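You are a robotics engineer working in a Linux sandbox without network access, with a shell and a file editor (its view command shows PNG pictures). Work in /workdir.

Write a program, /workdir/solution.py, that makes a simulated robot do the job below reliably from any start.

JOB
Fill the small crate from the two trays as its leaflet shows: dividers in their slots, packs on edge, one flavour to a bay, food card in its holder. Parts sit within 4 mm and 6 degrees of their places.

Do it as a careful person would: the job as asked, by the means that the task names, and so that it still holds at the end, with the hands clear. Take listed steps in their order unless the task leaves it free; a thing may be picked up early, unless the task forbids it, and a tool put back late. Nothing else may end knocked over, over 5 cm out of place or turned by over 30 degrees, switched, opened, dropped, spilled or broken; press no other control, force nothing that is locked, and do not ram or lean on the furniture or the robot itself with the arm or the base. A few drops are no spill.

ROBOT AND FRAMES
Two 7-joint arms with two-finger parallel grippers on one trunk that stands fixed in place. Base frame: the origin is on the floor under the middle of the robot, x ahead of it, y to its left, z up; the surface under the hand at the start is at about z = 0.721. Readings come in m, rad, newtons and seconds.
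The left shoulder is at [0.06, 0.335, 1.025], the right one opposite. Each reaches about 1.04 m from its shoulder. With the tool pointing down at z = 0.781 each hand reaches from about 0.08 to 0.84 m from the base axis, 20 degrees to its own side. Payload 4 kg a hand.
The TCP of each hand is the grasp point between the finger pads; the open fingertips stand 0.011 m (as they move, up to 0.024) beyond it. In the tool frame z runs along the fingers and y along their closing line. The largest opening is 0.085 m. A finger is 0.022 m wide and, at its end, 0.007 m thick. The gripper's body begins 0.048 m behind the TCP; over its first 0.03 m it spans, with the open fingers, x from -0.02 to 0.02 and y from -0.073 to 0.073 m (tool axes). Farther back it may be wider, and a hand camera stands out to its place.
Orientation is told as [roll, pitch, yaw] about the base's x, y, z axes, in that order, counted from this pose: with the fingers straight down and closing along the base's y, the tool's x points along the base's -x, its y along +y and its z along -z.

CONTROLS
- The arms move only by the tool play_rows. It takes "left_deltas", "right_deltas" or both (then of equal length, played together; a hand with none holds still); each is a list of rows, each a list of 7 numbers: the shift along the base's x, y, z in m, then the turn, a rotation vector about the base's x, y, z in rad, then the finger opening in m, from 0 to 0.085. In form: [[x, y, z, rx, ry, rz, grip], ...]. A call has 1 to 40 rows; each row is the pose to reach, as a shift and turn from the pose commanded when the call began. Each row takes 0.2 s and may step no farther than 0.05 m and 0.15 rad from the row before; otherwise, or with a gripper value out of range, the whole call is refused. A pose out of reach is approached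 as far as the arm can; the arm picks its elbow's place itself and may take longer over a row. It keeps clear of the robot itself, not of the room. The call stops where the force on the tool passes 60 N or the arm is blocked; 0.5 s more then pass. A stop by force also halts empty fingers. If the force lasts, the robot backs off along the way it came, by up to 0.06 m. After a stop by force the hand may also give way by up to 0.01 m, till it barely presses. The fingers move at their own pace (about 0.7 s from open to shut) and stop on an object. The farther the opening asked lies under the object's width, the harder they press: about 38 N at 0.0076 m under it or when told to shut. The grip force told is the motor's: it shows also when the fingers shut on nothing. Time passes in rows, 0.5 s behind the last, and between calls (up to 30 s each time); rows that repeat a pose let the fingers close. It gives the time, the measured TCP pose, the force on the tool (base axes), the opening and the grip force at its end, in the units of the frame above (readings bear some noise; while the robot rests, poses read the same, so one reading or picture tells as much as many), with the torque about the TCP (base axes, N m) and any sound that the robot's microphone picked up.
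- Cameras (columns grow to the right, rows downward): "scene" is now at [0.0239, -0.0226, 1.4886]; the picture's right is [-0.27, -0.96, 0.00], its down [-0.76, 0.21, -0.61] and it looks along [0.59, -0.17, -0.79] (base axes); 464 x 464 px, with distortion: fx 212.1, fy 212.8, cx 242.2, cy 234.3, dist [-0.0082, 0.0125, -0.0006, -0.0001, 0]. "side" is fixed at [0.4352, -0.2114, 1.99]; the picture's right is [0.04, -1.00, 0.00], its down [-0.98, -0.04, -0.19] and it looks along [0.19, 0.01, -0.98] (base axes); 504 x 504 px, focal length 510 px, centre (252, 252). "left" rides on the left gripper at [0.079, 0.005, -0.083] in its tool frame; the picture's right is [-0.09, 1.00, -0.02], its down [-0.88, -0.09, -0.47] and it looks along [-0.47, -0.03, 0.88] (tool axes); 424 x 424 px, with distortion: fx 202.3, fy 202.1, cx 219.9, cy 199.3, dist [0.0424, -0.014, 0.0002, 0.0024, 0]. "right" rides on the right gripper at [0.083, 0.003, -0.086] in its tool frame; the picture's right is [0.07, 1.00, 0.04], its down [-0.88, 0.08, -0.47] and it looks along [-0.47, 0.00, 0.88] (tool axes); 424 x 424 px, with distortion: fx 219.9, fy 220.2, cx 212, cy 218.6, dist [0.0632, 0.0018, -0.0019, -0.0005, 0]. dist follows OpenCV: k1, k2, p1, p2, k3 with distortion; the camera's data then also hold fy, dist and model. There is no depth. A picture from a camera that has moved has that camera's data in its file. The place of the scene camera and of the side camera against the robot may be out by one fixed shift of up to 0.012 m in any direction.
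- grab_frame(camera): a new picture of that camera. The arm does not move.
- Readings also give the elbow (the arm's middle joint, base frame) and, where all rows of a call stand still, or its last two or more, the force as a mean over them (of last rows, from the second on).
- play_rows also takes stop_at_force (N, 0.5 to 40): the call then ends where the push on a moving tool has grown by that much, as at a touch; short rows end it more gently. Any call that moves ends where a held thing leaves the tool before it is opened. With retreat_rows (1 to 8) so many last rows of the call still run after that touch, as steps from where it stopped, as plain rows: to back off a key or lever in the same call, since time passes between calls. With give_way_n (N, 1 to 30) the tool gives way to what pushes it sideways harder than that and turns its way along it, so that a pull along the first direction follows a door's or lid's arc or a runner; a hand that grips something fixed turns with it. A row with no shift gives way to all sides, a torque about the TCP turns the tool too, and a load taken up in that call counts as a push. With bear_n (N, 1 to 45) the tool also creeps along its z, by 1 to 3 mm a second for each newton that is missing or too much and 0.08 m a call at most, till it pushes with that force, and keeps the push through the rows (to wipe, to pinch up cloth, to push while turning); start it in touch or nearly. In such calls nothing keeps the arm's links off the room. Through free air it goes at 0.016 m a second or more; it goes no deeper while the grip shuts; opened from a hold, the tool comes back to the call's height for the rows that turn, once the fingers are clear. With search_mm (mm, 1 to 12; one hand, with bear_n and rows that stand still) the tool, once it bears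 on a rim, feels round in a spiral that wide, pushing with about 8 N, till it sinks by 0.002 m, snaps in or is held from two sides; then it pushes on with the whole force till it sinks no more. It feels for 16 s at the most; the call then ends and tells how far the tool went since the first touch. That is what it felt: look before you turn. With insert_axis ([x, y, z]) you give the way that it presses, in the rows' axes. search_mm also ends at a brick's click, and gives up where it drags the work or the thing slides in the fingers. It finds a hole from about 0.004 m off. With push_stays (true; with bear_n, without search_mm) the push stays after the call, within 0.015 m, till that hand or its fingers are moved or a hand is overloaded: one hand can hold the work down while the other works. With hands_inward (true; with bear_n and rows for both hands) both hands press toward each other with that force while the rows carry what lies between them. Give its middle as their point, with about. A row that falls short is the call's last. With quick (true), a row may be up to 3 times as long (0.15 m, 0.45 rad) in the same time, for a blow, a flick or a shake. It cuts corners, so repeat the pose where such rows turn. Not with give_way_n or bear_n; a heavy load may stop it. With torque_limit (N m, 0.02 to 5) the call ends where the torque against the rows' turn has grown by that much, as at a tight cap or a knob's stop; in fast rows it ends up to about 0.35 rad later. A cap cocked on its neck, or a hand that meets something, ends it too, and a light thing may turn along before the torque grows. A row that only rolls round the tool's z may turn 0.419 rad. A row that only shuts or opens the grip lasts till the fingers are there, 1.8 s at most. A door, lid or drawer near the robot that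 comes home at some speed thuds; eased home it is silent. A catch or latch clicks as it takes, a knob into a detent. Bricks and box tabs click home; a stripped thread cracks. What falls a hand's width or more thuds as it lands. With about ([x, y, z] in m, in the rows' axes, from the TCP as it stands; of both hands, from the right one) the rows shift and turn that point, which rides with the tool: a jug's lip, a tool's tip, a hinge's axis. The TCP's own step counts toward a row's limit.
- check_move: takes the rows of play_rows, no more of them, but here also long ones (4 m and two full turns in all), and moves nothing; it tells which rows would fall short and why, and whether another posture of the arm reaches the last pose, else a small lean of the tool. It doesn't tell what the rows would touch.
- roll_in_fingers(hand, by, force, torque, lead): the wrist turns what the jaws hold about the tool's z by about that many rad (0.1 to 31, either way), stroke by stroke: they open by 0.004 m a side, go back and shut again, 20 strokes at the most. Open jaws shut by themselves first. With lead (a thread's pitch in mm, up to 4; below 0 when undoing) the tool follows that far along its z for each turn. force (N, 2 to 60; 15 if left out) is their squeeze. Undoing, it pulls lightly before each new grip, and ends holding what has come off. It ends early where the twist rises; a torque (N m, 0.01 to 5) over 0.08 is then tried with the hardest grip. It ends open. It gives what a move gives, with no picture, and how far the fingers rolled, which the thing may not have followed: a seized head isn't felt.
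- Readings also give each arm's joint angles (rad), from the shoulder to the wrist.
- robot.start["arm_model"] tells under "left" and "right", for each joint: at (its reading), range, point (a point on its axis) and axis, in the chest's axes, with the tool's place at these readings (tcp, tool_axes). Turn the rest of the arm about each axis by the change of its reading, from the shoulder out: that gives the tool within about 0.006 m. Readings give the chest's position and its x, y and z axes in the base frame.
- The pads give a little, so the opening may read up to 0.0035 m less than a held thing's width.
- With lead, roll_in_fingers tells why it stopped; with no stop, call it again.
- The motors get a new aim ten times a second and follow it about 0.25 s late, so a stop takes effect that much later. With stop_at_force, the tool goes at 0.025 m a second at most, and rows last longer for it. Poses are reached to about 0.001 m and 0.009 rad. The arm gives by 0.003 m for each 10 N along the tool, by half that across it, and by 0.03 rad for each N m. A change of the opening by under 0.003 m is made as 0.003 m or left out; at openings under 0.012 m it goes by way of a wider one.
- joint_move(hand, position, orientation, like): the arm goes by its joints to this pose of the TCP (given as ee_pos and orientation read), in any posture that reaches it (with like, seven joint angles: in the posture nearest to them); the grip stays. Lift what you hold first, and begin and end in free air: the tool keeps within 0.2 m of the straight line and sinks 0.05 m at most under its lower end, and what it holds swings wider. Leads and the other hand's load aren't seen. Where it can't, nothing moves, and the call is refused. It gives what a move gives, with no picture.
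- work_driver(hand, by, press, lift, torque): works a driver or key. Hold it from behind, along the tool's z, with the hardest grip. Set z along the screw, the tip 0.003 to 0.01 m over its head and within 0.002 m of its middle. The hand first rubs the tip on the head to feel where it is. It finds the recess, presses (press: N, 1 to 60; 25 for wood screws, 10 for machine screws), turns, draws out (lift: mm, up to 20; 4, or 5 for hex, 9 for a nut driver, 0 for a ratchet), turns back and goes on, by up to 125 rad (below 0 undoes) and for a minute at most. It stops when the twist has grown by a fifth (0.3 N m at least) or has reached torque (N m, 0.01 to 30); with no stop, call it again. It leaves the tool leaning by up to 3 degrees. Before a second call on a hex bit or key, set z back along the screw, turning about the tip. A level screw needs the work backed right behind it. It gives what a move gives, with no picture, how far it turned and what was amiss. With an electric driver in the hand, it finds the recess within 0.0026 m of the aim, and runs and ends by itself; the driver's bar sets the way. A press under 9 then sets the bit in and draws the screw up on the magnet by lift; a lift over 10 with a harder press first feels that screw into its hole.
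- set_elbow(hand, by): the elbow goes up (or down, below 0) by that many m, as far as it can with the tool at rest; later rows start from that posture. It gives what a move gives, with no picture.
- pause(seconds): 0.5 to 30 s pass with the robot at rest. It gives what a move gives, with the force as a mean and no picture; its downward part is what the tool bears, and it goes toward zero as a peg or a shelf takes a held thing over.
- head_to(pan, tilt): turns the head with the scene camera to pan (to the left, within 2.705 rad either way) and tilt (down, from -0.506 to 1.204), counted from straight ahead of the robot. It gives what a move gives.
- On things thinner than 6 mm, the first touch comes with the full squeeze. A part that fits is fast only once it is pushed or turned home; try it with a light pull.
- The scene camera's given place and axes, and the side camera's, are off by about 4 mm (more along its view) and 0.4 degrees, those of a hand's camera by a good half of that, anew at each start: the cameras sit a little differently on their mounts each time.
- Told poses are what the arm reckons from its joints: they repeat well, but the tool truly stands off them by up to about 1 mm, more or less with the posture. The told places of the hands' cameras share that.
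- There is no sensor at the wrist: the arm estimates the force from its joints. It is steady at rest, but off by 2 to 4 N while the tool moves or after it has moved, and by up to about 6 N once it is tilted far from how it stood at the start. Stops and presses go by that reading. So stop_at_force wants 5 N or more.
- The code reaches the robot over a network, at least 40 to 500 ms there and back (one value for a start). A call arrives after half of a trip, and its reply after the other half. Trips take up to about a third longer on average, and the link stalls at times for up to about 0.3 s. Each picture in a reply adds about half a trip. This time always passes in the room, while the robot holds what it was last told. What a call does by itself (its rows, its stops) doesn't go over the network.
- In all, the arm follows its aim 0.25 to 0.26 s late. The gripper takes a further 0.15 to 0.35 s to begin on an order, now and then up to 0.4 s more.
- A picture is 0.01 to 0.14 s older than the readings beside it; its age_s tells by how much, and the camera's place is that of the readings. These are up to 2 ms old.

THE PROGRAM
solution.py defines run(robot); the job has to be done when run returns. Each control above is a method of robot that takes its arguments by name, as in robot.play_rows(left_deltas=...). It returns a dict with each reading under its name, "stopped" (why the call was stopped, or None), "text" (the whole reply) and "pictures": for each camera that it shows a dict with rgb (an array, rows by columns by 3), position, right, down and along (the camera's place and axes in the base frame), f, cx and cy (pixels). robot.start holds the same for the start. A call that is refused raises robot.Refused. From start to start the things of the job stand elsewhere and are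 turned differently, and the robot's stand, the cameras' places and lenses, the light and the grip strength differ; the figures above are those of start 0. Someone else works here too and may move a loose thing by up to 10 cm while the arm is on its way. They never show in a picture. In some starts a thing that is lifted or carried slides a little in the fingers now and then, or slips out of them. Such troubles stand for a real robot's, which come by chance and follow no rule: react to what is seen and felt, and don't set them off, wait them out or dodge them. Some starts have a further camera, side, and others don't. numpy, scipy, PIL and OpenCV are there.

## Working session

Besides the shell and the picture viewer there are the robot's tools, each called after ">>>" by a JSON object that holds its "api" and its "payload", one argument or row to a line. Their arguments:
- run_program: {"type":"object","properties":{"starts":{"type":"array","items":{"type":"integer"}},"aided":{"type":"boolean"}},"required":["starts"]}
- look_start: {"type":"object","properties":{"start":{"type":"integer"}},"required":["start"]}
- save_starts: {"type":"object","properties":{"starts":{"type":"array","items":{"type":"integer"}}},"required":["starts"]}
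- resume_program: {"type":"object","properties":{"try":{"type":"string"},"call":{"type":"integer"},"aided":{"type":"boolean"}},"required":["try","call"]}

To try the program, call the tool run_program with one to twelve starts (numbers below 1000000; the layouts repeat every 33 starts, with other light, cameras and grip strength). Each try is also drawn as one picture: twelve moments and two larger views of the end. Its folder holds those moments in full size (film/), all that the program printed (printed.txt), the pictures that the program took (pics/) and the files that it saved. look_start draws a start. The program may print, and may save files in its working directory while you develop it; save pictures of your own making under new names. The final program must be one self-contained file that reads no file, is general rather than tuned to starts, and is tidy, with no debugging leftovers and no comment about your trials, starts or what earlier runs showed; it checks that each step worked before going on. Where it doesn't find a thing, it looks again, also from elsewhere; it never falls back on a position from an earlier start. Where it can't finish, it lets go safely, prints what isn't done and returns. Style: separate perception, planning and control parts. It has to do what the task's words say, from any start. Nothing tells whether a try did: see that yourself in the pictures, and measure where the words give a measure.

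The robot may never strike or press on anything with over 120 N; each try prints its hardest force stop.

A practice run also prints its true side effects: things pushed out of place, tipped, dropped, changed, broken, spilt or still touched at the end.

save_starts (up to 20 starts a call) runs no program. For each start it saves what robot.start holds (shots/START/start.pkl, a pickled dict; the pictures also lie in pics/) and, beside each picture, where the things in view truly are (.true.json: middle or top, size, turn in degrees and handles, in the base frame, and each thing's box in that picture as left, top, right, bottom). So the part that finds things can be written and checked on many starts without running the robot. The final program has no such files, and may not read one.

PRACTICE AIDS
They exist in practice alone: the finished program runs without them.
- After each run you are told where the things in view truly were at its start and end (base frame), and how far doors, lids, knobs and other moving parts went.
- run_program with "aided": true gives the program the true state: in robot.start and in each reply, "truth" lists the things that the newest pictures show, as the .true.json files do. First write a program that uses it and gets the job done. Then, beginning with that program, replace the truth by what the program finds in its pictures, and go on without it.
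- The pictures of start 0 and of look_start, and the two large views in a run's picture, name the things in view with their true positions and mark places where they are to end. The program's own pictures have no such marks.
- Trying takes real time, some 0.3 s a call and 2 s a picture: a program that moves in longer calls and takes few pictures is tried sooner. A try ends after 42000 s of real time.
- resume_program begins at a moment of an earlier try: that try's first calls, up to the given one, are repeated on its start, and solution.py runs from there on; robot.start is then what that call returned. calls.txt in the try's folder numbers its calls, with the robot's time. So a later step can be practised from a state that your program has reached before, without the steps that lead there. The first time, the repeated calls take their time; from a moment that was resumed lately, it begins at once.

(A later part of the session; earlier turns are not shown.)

```bash
cd /workdir && ls src dev | head -80 && wc -l src/* && cat src/8_job.py
```

```text
dev:
b.py
d.py
ed.py
fit0.py
g.py
geo.py
job_survey.py
kin.py
m1.py
m2.py
m3.py
m4.py
m5.py
m6.py
mkt.sh
n.sh
p1.py
p2.py
spy.py
src_v12
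src_v19
src_v32
t1.py
t10.py
t11.py
t12.py
t13.py
t14.py
t15.py
t16.py
t17.py
t18.py
t19.py
t2.py
t20.py
t21.py
t22.py
t23.py
t24.py
t25.py
t26.py
t27.py
t28.py
t29.py
t3.py
t30.py
t31.py
t32.py
t33.py
t34.py
t35.py
t4.py
t5.py
t6.py
t7.py
t8.py
t9.py
v.py
vv.py
x1.py
x10.py
x11.py
x12.py
x13.py
x14.py
x2.py
x3.py
x4.py
x5.py
x6.py
x7.py
x8.py
x9.py
xlib.py
xs.sh

src:
0_head.py
1_picture.py
  137 src/0_head.py
  237 src/1_picture.py
  273 src/2_parts.py
   64 src/4_reach.py
  164 src/5_plan.py
  190 src/6_control.py
  282 src/7_survey.py
  259 src/8_job.py
 1606 total
# ======================================================================================
# Control: taking and setting down
# ======================================================================================

Openings = namedtuple("Openings", "astride tipping releasing")
OPENINGS = {DIVIDER: Openings(0.016, 0.016, 0.014), CARD: Openings(0.016, 0.016, 0.014),
            PACK: Openings(0.034, 0.030, 0.026)}
PACK_GRIPS = (0.0183, 0.0177, 0.0171)
TOUCH, FIRM_TOUCH, SAFE_SQUEEZE = 8, 10, 3.7
LEFT_THE_TOOL = "left the tool"
NUDGES = (0.0, 0.0013, -0.0013, 0.0026, -0.0026)


class Handler:
    """Carries out one transfer, checking each step by camera, force and finger opening."""

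    def __init__(self, bench, transfer):
        self.bench, self.transfer = bench, transfer
        self.arm = bench.arms.use(transfer.arm)
        self.shape, self.kind = transfer.source.shape, transfer.source.holds
        self.openings = OPENINGS[self.shape]
        self.grasp = in_hand(self.shape, transfer.lean)
        self.held = self.origin = None

    def carry_out(self):
        try:
            self.put(self.take())
        except Trouble:
            self.let_go()
            raise

    def stations(self, top, way):
        return stations(top, self.shape, self.transfer.lean, way, self.bench.crate.frame)

    def over_target(self):
        """The stations at the target, given how the part sits in the fingers."""
        correction = self.grasp @ np.linalg.inv(self.held)
        return Stations(*(hand @ correction for hand in
                          self.stations(self.transfer.target.top, self.transfer.place)))

    def grips_part(self):
        thickness = self.shape.thickness
        return self.arm.squeeze > 1.5 and 0.7 * thickness - 0.0004 < self.arm.width < thickness + 0.003

    def need(self, worked, doing):
        """Raise Slip if the held part has gone, else Trouble if the move did not work."""
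        if self.held is not None and (LEFT_THE_TOOL in self.arm.stopped or not self.grips_part()):
            self.held = None
            raise Slip(f"the {self.shape.name} slipped out while {doing}")
        if not worked:
            raise Trouble(f"{doing}: {self.arm.stopped}")

    def tip(self, hand):
        """Tip a pack with the open fingers; that it swings free between them is no harm."""
        for _ in range(3):
            if self.arm.move(hand, opening=self.openings.tipping, step=0.003,
                             stop_at_force=FIRM_TOUCH):
                return
            self.need(LEFT_THE_TOOL in self.arm.stopped, "tipping a pack")

    def grip(self):
        """Shut on card; on a pack close lightly, and afresh a little farther if that is too weak."""
        arm = self.arm
        if self.shape is not PACK:
            arm.set_opening(0.0)
        else:
            for attempt, opening in enumerate(PACK_GRIPS):
                if attempt:
                    arm.set_opening(self.openings.tipping)
                if arm.close_gently(opening) and arm.squeeze > SAFE_SQUEEZE:
                    break
        if not self.grips_part():
            raise Trouble(f"the fingers did not close on the {self.shape.name}")

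    def take(self):
        """Look at the part, grip it and lift it clear; gives the picture."""
        arm, source, way = self.arm, self.transfer.source, self.transfer.pick
        self.need(arm.travel(self.stations(source.top, way).above, self.bench.arms.height,
                             self.openings.astride + 0.005 * abs(way.side)), "going to a part")
        picture = arm.look()
        top = self.bench.locate(picture, source)
        if top is None:
            raise Trouble(f"the {self.shape.name} is not to be seen where it stood")
        self.origin = at = self.stations(top, way)
        self.need(arm.move(at.above, at.astride, step=0.005, stop_at_force=FIRM_TOUCH),
                  "reaching down")
        if way.tilt or way.side != way.twist:
            self.tip(at.gripping)
        self.grip()
        self.held = self.grasp
        self.need(arm.move(at.drawn, at.lifted, step=0.012), "lifting")
        source.holds = None
        return picture

    def sight_target(self, outlook):
        """Carry the part near its target and refit the target's carrier; gives the picture."""
        arm, bench, carrier = self.arm, self.bench, self.transfer.target.carrier
        tried = []
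        for _ in range(4):
            hand = self.over_target().lifted
            if not carrier.is_tray:
                hands = sighting_poses(arm.name, hand, outlook, carrier.frame)
                hand = next((hand for hand in hands
                             if all(distance(hand, other) > 0.035 for other in tried)), hand)
            self.need(arm.move(hand), "carrying")
            picture = arm.look()
            beyond = picture.past(self.held, self.shape)
            if carrier.is_tray:
                bench.follow_tray(beyond, carrier)
            if carrier.is_tray or bench.follow_crate(beyond):
                return picture
            tried = [] if bench.regain_crate(beyond) else tried + [hand]
        raise Trouble("the crate's rim is not to be seen")

    def measure_held(self, picture):
        """See how the part sits in the fingers. A pack keeps its pose unless it has slid."""
        top = picture.hand @ self.held
        if self.shape is PACK:
            score, seen, _ = fit_pack([picture], top, self.kind, IN_THE_FINGERS)
            if score < 0.8 * PLAINLY_SEEN:
                raise Trouble("the pack sits askew in the fingers")
            if distance(seen, top) > 0.003 or np.linalg.norm(turn_between(top, seen)) > 2 * DEG:
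                self.held = relative(picture.hand, seen)
        else:
            shifts = span(0.022, 0.00025)
            shift = shifts[strip_end_costs(picture, top, self.shape, shifts).argmin()]
            if abs(shift) > 0.02:
                raise Trouble(f"the {self.shape.name} is gripped far off its middle")
            self.held = self.held @ pose((shift, 0, 0))

    def thread_divider(self):
        """Bring the divider's foot under the rim askew, where its ends have room, and square it."""
        arm, target = self.arm, self.transfer.target

        def hand(foot_height, skew):
            top = raised(target.top, foot_height - CRATE_FLOOR)
            return top @ pose(heading=self.transfer.place.flip + skew) @ np.linalg.inv(self.held)

        over, under = RIM_HEIGHT + CLEARANCE, RIM_HEIGHT - 0.009
        skew = min((18 * DEG, -18 * DEG), key=lambda skew: np.linalg.norm(
            wrist_of(hand(over, skew)) - SHOULDERS[arm.name]))
        self.need(arm.move(hand(over, skew)), "carrying")
        self.need(arm.move(hand(under, skew), hand(under, 0), step=0.01, stop_at_force=TOUCH),
                  "bringing a divider in")

    def release_height(self):
        """How far over its rest a pack is let go, so that the fingers clear what stands by."""
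        target = self.transfer.target
        if target.wants not in FLAVOURS:
            return 0.002 if self.shape is PACK else 0.0
        by_wall = abs(target.local[1, 3]) > RIM_INNER[1] - BAY_PITCH
        corner = FINGER_WIDTH / 2 * np.sin(self.transfer.lean) - np.linalg.inv(self.held)[2, 3]
        return corner + 0.002 + by_wall * (RIM_HEIGHT - target.local[2, 3])

    def lower(self, down):
        """Lower the part to its seat; where it lands on an edge, try a little to either side."""
        arm, seat = self.arm, down @ self.held
        slack = 0.007 if self.shape is PACK else self.shape.grip_depth
        for nudge in NUDGES:
            down = seat @ pose((0, nudge, 0)) @ np.linalg.inv(self.held)
            if nudge:
                clear = raised(arm.hand, 0.007)
                self.need(arm.move(clear, at_height(down, clear[2, 3]), step=0.005), "lowering")
            arm.move(down, step=0.005, stop_at_force=TOUCH)
            self.need(arm.stopped != arm.SHORT, "lowering")
            if self.shape is PACK:
                self.measure_held(arm.look())
            if (arm.hand @ self.held - seat)[2, 3] < slack:
                return
        raise Trouble(f"the {self.shape.name} does not go down into its seat")

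    def put(self, outlook):
        """Set the held part into the target and see that it stands there."""
        arm, bench, target = self.arm, self.bench, self.transfer.target
        self.measure_held(self.sight_target(outlook.past(self.held, self.shape)))
        if self.shape is DIVIDER:
            self.thread_divider()
        else:
            self.need(arm.move(self.over_target().lifted), "carrying")
        self.lower(raised(self.over_target().gripping, self.release_height()))
        arm.set_opening(self.openings.releasing if target.wants else self.openings.astride)
        target.holds, self.held = self.kind, None
        self.need(arm.withdraw(target.top[2, 3] + HOVER + 0.02), "drawing the hand back")
        picture = arm.look()
        if not (bench.inspect(target, [picture]) if target.wants
                else bench.locate(picture, target) is not None):
            target.holds = None
            raise Trouble(f"the {self.shape.name} is not to be seen where it was set down")

    def let_go(self):
        """Set a held part back where it came from, then open the fingers and draw them clear."""
        arm, at = self.arm, self.origin
        if self.held is not None:
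            high = raised(at.lifted, 0.03)
            arm.withdraw(high[2, 3])
            arm.move(high if reachable(arm.name, high) else at.lifted)
            arm.move(at.lifted, at.drawn, at.gripping, step=0.005, stop_at_force=FIRM_TOUCH)
        arm.set_opening(max(arm.opening, self.openings.tipping))
        arm.withdraw(self.bench.arms.height)


# ======================================================================================
# The job
# ======================================================================================

ATTEMPTS = 4
MOST_LEFT_OUT = 3


def fill(bench, place):
    """Plan and carry out the transfers that fill a place, with a stray part if there is one."""
    stands = bench.stands[FLAVOURS.index(place.wants) + 1:] if place.shape is PACK else []
    stock = bench.stock
    if any(stray.holds == place.wants for stray in bench.strays):
        stock = [spot for spot in stock if spot.holds != place.wants or spot in bench.strays]
    route = Planner(bench.crate.frame).route(place, stock, stands)
    if route is None:
        raise Trouble("no such part is seen within reach")
    for transfer in route:
        Handler(bench, transfer).carry_out()


def fill_crate(bench):
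    """Fill the places in the leaflet's order, looking everything over anew after trouble."""
    bench.survey()
    left_out = 0
    for place in bench.places:
        for _ in range(ATTEMPTS):
            try:
                if not place.holds:
                    fill(bench, place)
            except Trouble as trouble:
                print(f"{place.name}: {trouble}")
                if not (isinstance(trouble, Slip) and bench.knows_every_part()):
                    bench.survey(doubtful=place)
        left_out += not place.holds
        if left_out == MOST_LEFT_OUT:
            raise Trouble("too many parts could not be placed")


def look_over(bench):
    """See that the card and the packs still sit right; the packs now hide the dividers."""
    pictures = []
    for place in reversed(bench.places):
        if place.holds and place.shape is not DIVIDER and not bench.inspect(place, pictures):
            place.holds = None


def run(robot):
    arms = Arms(robot)
    bench = Bench(robot, arms)
    try:
        fill_crate(bench)
        look_over(bench)
    except (Trouble, robot.Refused) as trouble:
        print(f"Stopped: {trouble}")
    arms.park()
    undone = [place.name for place in bench.places if not place.holds]
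    print(f"Not in place: {', '.join(undone)}." if undone else "The crate is filled.")
```

```bash
cd /workdir && cat src/6_control.py src/0_head.py
```

```text
# ======================================================================================
# Control
# ======================================================================================

class Trouble(Exception):
    """A step did not work; the message says what was seen or felt."""


class Slip(Trouble):
    """The held part has left the fingers."""


class Arm:
    """One arm with its gripper and camera, moved by hand poses."""

    TOOL = pose((0, 0, TIP_BEYOND_TCP)) @ np.diag([1.0, -1, -1, 1])
    DOWN = np.diag([-1.0, 1, -1])
    PLAIN_POSTURE = [0.0, 0.4, 0.0, 1.5, 0.0, 1.4, 0.0]
    EASING = np.array([0, 0, 4, 8, 12, 16, 19, 19]) * 0.0001
    SHORT = "out of reach"

    def __init__(self, robot, name):
        self.robot, self.name = robot, name
        self.reply, self.stopped = robot.start, ""
        self.opening = min(self.width, WIDE_OPEN)
        self.mount, self.white = np.zeros(6), np.ones(3)
        self._take_bearings()

    def _take_bearings(self):
        """Take the measured pose for the commanded one, and the heading from the wrist's joint."""
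        self.aim, self.free_moves = self.hand, 1
        model = self.robot.start["arm_model"][self.name]
        by_joint = -np.sign(np.dot(model["axis"][6], model["tool_axes"][2])) * self.joints[6]
        self.heading = by_joint + wrap(heading_of(self.hand) - by_joint)

    @property
    def joints(self):
        return self.reply[f"{self.name}_joint angles"]

    @property
    def width(self):
        return self.reply[f"{self.name}_gripper_width"]

    @property
    def squeeze(self):
        return self.reply[f"{self.name}_grasp_force"]

    @property
    def hand(self):
        """The measured hand pose."""
        tool = pose(self.reply[f"{self.name}_ee_pos"])
        turn = Rotation.from_euler("xyz", self.reply[f"{self.name}_orientation"])
        tool[:3, :3] = turn.as_matrix() @ self.DOWN
        return tool @ np.linalg.inv(self.TOOL)

    def look(self):
        data = self.robot.grab_frame(camera=self.name)["pictures"][self.name]
        return Picture(data, self.hand, self.width, self.mount, self.white)

    def _path(self, start, heading, target, step):
        """Poses on the way: the wrist goes straight, so it stays within reach."""
        first = np.r_[heading, angles_of(start)[1:]]
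        last = angles_of(target)
        sweep = np.linalg.norm(last - first)
        length = distance(start, target) + 0.05 * sweep
        count = int(np.ceil(max(length / step, sweep / (3 * step), 1)))
        shares = np.arange(1, count + 1) / count
        if step > 0.012:
            speeds = np.r_[0.4, np.ones(count), 0.4]
            shares = np.cumsum(speeds) / speeds.sum()
        path = []
        for share in shares:
            wrist = wrist_of(start) + (wrist_of(target) - wrist_of(start)) * share
            hand = pose(wrist, *(first + (last - first) * share)) @ pose((0, 0, -HAND_LENGTH))
            hand[2, 3] = start[2, 3] + (target[2, 3] - start[2, 3]) * share
            path.append(hand)
        return path

    def _aim_after_stop(self, path):
        """The commanded pose: on the path where the robot says so, else where the hand is."""
        hand = self.hand
        if "on the row's line" not in self.stopped:
            return hand
        return min((between(first, second, share) for first, second in zip(path, path[1:])
                    for share in np.linspace(0, 1, 21)),
                   key=lambda aim: np.hypot(distance(aim, hand),
                                            0.05 * np.linalg.norm(turn_between(aim, hand))))

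    def _mend_aim(self):
        """After a stop the commanded pose is only roughly known; each free move tells it better."""
        self.free_moves += 1
        self.aim = between(self.aim, self.hand, max(1 / self.free_moves, 0.1))

    def _play(self, path, openings=None, **options):
        """Play the poses; False where the hand was stopped or fell short."""
        openings = [self.opening] * len(path) if openings is None else openings
        for first in range(0, len(path), 40):
            chunk, start = path[first:first + 40], self.aim
            rows = [[*map(float, (hand @ self.TOOL - start @ self.TOOL)[:3, 3]),
                     *map(float, turn_between(start, hand)), float(opening)]
                    for hand, opening in zip(chunk, openings[first:])]
            try:
                self.reply = self.robot.play_rows(**{f"{self.name}_deltas": rows}, **options)
            except self.robot.Refused as refusal:
                self.stopped = f"refused: {refusal}"
                return False
            self.stopped = self.reply["stopped"] or (
                self.SHORT if self.SHORT in self.reply["text"] else "")
            self.aim = self._aim_after_stop([start] + chunk) if self.stopped else chunk[-1]
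            for hand in chunk + [self.aim]:
                self.heading += wrap(heading_of(hand) - self.heading)
            if self.stopped:
                self.free_moves = 0
                return False
        return True

    def move(self, *targets, opening=None, step=0.036, **options):
        """Go through the hand poses; False where the hand did not get to the last one."""
        if opening is not None:
            self.opening = opening
        path, start, heading = [], self.aim, self.heading
        for target in targets:
            path += self._path(start, heading, target, step)
            start, heading = target, heading_of(target)
        arrived = self._play(path + path[-1:], **options)
        if arrived and not options:
            self._mend_aim()
        return arrived

    def set_opening(self, opening):
        self.opening = opening
        return self._play([self.aim] * 5)

    def close_gently(self, opening):
        """Close on a thing that gives, easing off as the fingers arrive so they don't drive on.

        The hand bobs a little, since a row that stands still would wait for the fingers.
        """
        openings = opening + self.EASING
        self.opening = openings[-1]
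        return self._play([raised(self.aim, 0.002), self.aim] * (len(openings) // 2), openings)

    def travel(self, target, height, opening=None):
        """Go to the pose, crossing over at this height at least."""
        corners = [at_height(hand, height) for hand in (self.aim, target)
                   if hand[2, 3] < height - 0.004]
        return self.move(*corners, target, opening=opening)

    def withdraw(self, height):
        """Rise to this height in the plane of the finger pads."""
        hand = self.aim
        up = np.array([0, 0, 1]) - hand[:3, 1] * hand[2, 1]
        return self.move(shifted(hand, up / up[2] * max(height - hand[2, 3], 0)), step=0.012)

    def park(self, height):
        """Go to the parking pose, and there unwind the shoulder if it has swung far round."""
        home = parking_pose(self.name)
        if distance(self.hand, home) > 0.01:
            self.travel(home, height)
        if self.stopped in ("", self.SHORT) and (abs(self.joints[0]) > 1.6 or self.joints[1] < 0):
            self.withdraw(home[2, 3])
            tool = home @ self.TOOL
            turn = Rotation.from_matrix(tool[:3, :3] @ self.DOWN).as_euler("xyz")
            with suppress(self.robot.Refused):
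                self.reply = self.robot.joint_move(hand=self.name, position=tool[:3, 3].tolist(),
                                                   orientation=turn.tolist(), like=self.PLAIN_POSTURE)
                self._take_bearings()


class Arms:
    """Both arms; one works while the other waits out of the way."""

    def __init__(self, robot):
        self.arms = {name: Arm(robot, name) for name in SHOULDERS}
        self.height = TABLE_GUESS + 0.16
        self.working = None

    def working_first(self):
        return sorted(self.arms, key=lambda name: name != self.working)

    def use(self, name):
        self.park(*(other for other in self.arms if other != name))
        self.working = name
        return self.arms[name]

    def park(self, *names):
        for name in names or self.arms:
            self.arms[name].park(self.height)


"""Fill the small crate as its leaflet shows: dividers, packs by flavour, food card.

Lengths are in metres and angles in radians. A pose is a 4 x 4 matrix in the base frame.
The crate's frame lies on the table under the middle of its rim, y along its length.
A part's frame lies in the middle of its top edge, x along that edge and z up.
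A hand's frame lies between the shut fingertips, x toward its camera and z toward its wrist.
"""
from collections import namedtuple
from contextlib import suppress
from copy import copy
from dataclasses import dataclass, field
from functools import cache, cached_property
from heapq import heappop, heappush
from itertools import product

import cv2
import numpy as np
from scipy.ndimage import uniform_filter1d
from scipy.optimize import least_squares, linear_sum_assignment, minimize
from scipy.spatial.transform import Rotation

DEG = np.pi / 180

# ======================================================================================
# The things of the job and the robot's build
# ======================================================================================

# least_lean: how far the hand has to lean for its camera to see the far end of the held part.
Shape = namedtuple("Shape", "name length thickness height rest_top grip_depth least_lean")
DIVIDER = Shape("divider", 0.197, 0.004, 0.062, 0.068, 0.015, 10 * DEG)
PACK = Shape("pack", 0.186, 0.021, 0.088, 0.092, 0.013, 0.0)
CARD = Shape("food card", 0.110, 0.002, 0.070, 0.076, 0.015, 20 * DEG)

# The bays from left to right, as the leaflet shows them with the card holder in front.
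FLAVOURS = ("strawberry", "pandan", "vanilla", "chocolate", "orange")
ALLOWED_SHIFT, ALLOWED_TURN = 0.004, 6 * DEG

RIM_HEIGHT = 0.099
RIM_OUTER = (0.1125, 0.2055)
RIM_INNER = (0.1004, 0.1934)
CRATE_FLOOR = 0.004
SLOTS_Y = (0.117, 0.039, -0.039, -0.117)
BAYS_Y = (0.156, 0.078, 0.0, -0.078, -0.156)
BAY_PITCH = 0.0243
HOLDER_X, HOLDER_TOP = -0.1165, 0.122
TRAY_RIB = 0.016

TABLE_GUESS, WORK_AHEAD = 0.72, 0.68
SHOULDERS = {"left": np.array([0.06, 0.335, 1.025]), "right": np.array([0.06, -0.335, 1.025])}
UPPER_ARM, FOREARM, HAND_LENGTH = 0.421, 0.314, 0.333
TIP_BEYOND_TCP = 0.024
FINGER_WIDTH = 0.022
WIDE_OPEN = 0.085


# ======================================================================================
# Geometry
# ======================================================================================

def pose(position=(0, 0, 0), heading=0.0, side=0.0, lean=0.0):
    """Turn by heading about z, tip by side about x, then lean the z axis back toward -x."""
    matrix = np.eye(4)
    matrix[:3, :3] = Rotation.from_euler("ZXY", [heading, side, -lean]).as_matrix()
    matrix[:3, 3] = position
    return matrix


def angles_of(matrix):
    """Heading, side and lean of a pose."""
    return Rotation.from_matrix(matrix[:3, :3]).as_euler("ZXY") * (1, 1, -1)


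def heading_of(matrix):
    return np.arctan2(-matrix[0, 1], matrix[1, 1])


def shifted(matrix, shift):
    """The pose moved along the base's axes."""
    return pose(shift) @ matrix


def raised(matrix, height):
    return shifted(matrix, (0, 0, height))


def at_height(matrix, height):
    return raised(matrix, height - matrix[2, 3])


def apply(matrix, points):
    return np.asarray(points, float) @ matrix[:3, :3].T + matrix[:3, 3]


def relative(frame, matrix):
    """The pose as seen in the given frame."""
    return np.linalg.solve(frame, matrix)


def facing(top, like):
    """The part's pose, end for end if that brings it nearer to the other."""
    return top if top[:3, 0] @ like[:3, 0] >= 0 else top @ pose(heading=np.pi)


def turn_between(first, second):
    return Rotation.from_matrix(second[:3, :3] @ first[:3, :3].T).as_rotvec()


def between(first, second, share):
    matrix = first + (second - first) * share
    turn = Rotation.from_rotvec(turn_between(first, second) * share)
    matrix[:3, :3] = turn.as_matrix() @ first[:3, :3]
    return matrix


def distance(first, second):
    return np.linalg.norm(first[:3, 3] - second[:3, 3])


def apart(first, second, gaps):
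    """Whether the first pose lies off the second by more than the gaps along its x or y."""
    return (abs(relative(second, first)[:2, 3]) > gaps).any()


def wrap(angle, period=2 * np.pi):
    return (angle + period / 2) % period - period / 2


def grid(xs, ys, z=0.0):
    """Points of a level plane as an array of len(xs) x len(ys) x 3."""
    return np.stack(np.broadcast_arrays(np.asarray(xs)[:, None], np.asarray(ys)[None], z), -1)


def span(half, step):
    count = int(round(half / step))
    return np.arange(-count, count + 1) * step
```

```bash
cd /workdir && ls runs | tail -15; for s in 120 134 137 207; do echo == $s; cat runs/043_start$s/printed.txt | head -20; grep -n "grip " runs/043_start$s/notes.txt | cut -c1-120 | head -50; done
```

```text
041_start134
041_start137
042_start120
042_start134
042_start137
043_start118
043_start120
043_start134
043_start137
043_start200
043_start203
043_start207
043_start211
043_start216
043_start222
== 120
strawberry pack 2: reaching down: stopped in row 13 (left hand): the force on the tool changed by as much as w
strawberry pack 3: reaching down: stopped in row 13 (left hand): the force on the tool changed by as much as w
strawberry pack 3: reaching down: stopped in row 13 (left hand): the force on the tool changed by as much as w
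strawberry pack 3: reaching down: stopped in row 13 (left hand): the force on the tool changed by as much as w
strawberry pack 3: reaching down: stopped in row 13 (left hand): the force on the tool changed by as much as w
pandan pack 3: the pack slipped out while lifting
pandan pack 3: the pack is not to be seen where it stood
pandan pack 3: no such part is seen within reach
pandan pack 3: no such part is seen within reach
Not in place: strawberry pack 3, pandan pack 3.
49:  grip 18.3: 20.0/9.4 
89:  grip 18.3: 20.3/7.8 
225:  grip 18.3: 20.3/6.1 
233:  grip 18.3: 20.3/6.3 
241:  grip 18.3: 20.3/7.7 
247:  grip 18.3: 20.3/7.6 
253:  grip 18.3: 20.3/7.6 
259:  grip 18.3: 20.3/8.8 
356:  grip 18.3: 20.3/7.5 
364:  grip 18.3: 20.3/6.5 
372:  grip 18.3: 20.3/8.1 
380:  grip 18.3: 21.5/19.4 
388:  grip 18.3: 21.5/19.2 
396:  grip 18.3: 21.2/19.5 
402:  grip 18.3: 21.2/19.6 
410:  grip 18.3: 20.3/6.2 
418:  grip 18.3: 20.3/8.3 
426:  grip 18.3: 20.3/7.7 
== 134
strawberry pack 2: the fingers did not close on the pack
strawberry pack 2: the fingers did not close on the pack
strawberry pack 2: the fingers did not close on the pack
strawberry pack 2: the fingers did not close on the pack
strawberry pack 3: the fingers did not close on the pack
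strawberry pack 3: the fingers did not close on the pack
strawberry pack 3: the fingers did not close on the pack
strawberry pack 3: the fingers did not close on the pack
Not in place: strawberry pack 2, strawberry pack 3.
51:  grip 18.3: 20.4/6.7 
59:  grip 18.3: 20.0/0.1 
60:  grip 17.7: 18.0/0.1 
61:  grip 17.1: 20.0/0.1 
93:  grip 18.3: 18.4/0.1 
94:  grip 17.7: 18.0/0.1 
95:  grip 17.1: 16.8/0.0 
127:  grip 18.3: 18.8/0.1 
128:  grip 17.7: 17.6/0.1 
129:  grip 17.1: 19.6/0.0 
161:  grip 18.3: 18.8/0.2 
162:  grip 17.7: 17.6/0.1 
163:  grip 17.1: 19.6/0.0 
195:  grip 18.3: 18.8/0.1 
196:  grip 17.7: 17.6/0.0 
197:  grip 17.1: 20.0/0.2 
229:  grip 18.3: 18.8/0.1 
230:  grip 17.7: 17.6/0.2 
231:  grip 17.1: 20.0/0.1 
263:  grip 18.3: 18.4/0.0 
264:  grip 17.7: 17.6/0.0 
265:  grip 17.1: 17.6/0.0 
297:  grip 18.3: 20.8/0.0 
298:  grip 17.7: 18.0/0.0 
299:  grip 17.1: 20.0/0.0 
331:  grip 18.3: 20.4/6.4 
339:  grip 18.3: 20.4/8.1 
347:  grip 18.3: 20.4/6.3 
355:  grip 18.3: 20.4/6.9 
363:  grip 18.3: 20.4/5.8 
371:  grip 18.3: 20.4/7.6 
379:  grip 18.3: 21.2/18.7 
387:  grip 18.3: 21.2/19.5 
395:  grip 18.3: 21.2/19.0 
403:  grip 18.3: 20.4/6.2 
411:  grip 18.3: 20.4/7.3 
419:  grip 18.3: 20.4/6.7 
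== 137
strawberry pack 2: the fingers did not close on the pack
strawberry pack 2: the fingers did not close on the pack
strawberry pack 2: the fingers did not close on the pack
strawberry pack 2: the fingers did not close on the pack
strawberry pack 3: the fingers did not close on the pack
strawberry pack 3: the fingers did not close on the pack
strawberry pack 3: the fingers did not close on the pack
strawberry pack 3: the fingers did not close on the pack
Not in place: strawberry pack 2, strawberry pack 3.
49:  grip 18.3: 20.5/4.8 
57:  grip 18.3: 19.5/0.0 
58:  grip 17.7: 17.6/0.0 
59:  grip 17.1: 19.5/0.1 
91:  grip 18.3: 18.2/0.3 
92:  grip 17.7: 17.6/0.1 
93:  grip 17.1: 19.5/0.1 
125:  grip 18.3: 18.2/0.0 
126:  grip 17.7: 20.5/0.0 
127:  grip 17.1: 17.3/0.2 
159:  grip 18.3: 18.2/0.0 
160:  grip 17.7: 17.6/0.1 
161:  grip 17.1: 17.6/0.1 
193:  grip 18.3: 18.9/0.1 
194:  grip 17.7: 17.6/0.0 
195:  grip 17.1: 19.5/0.1 
227:  grip 18.3: 19.2/0.0 
228:  grip 17.7: 17.9/0.1 
229:  grip 17.1: 17.3/0.1 
261:  grip 18.3: 18.9/0.1 
262:  grip 17.7: 17.6/0.0 
263:  grip 17.1: 19.5/0.0 
295:  grip 18.3: 18.2/0.1 
296:  grip 17.7: 20.5/0.0 
297:  grip 17.1: 17.3/0.2 
329:  grip 18.3: 20.5/5.8 
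337:  grip 18.3: 20.5/8.2 
345:  grip 18.3: 20.5/6.1 
353:  grip 18.3: 19.8/7.5 
361:  grip 18.3: 20.5/7.0 
369:  grip 18.3: 20.5/6.2 
377:  grip 18.3: 21.1/17.0 
385:  grip 18.3: 21.1/16.9 
393:  grip 18.3: 21.1/17.0 
401:  grip 18.3: 19.8/7.3 
409:  grip 18.3: 20.5/6.7 
417:  grip 18.3: 19.8/6.1 
== 207
The crate is filled.
49:  grip 18.3: 20.8/3.9 
57:  grip 18.3: 20.4/5.6 
65:  grip 18.3: 20.8/3.4 
66:  grip 17.7: 20.4/8.0 
74:  grip 18.3: 20.4/6.7 
82:  grip 18.3: 20.8/2.1 
83:  grip 17.7: 20.4/6.9 
91:  grip 18.3: 22.4/0.1 
92:  grip 17.7: 17.6/1.1 
93:  grip 17.1: 17.6/2.9 
101:  grip 18.3: 20.4/6.7 
109:  grip 18.3: 20.4/5.9 
117:  grip 18.3: 20.4/6.4 
125:  grip 18.3: 21.2/18.8 
133:  grip 18.3: 21.2/18.9 
141:  grip 18.3: 21.2/19.0 
149:  grip 18.3: 20.4/5.8 
157:  grip 18.3: 20.4/5.9 
165:  grip 18.3: 20.8/4.8 
```

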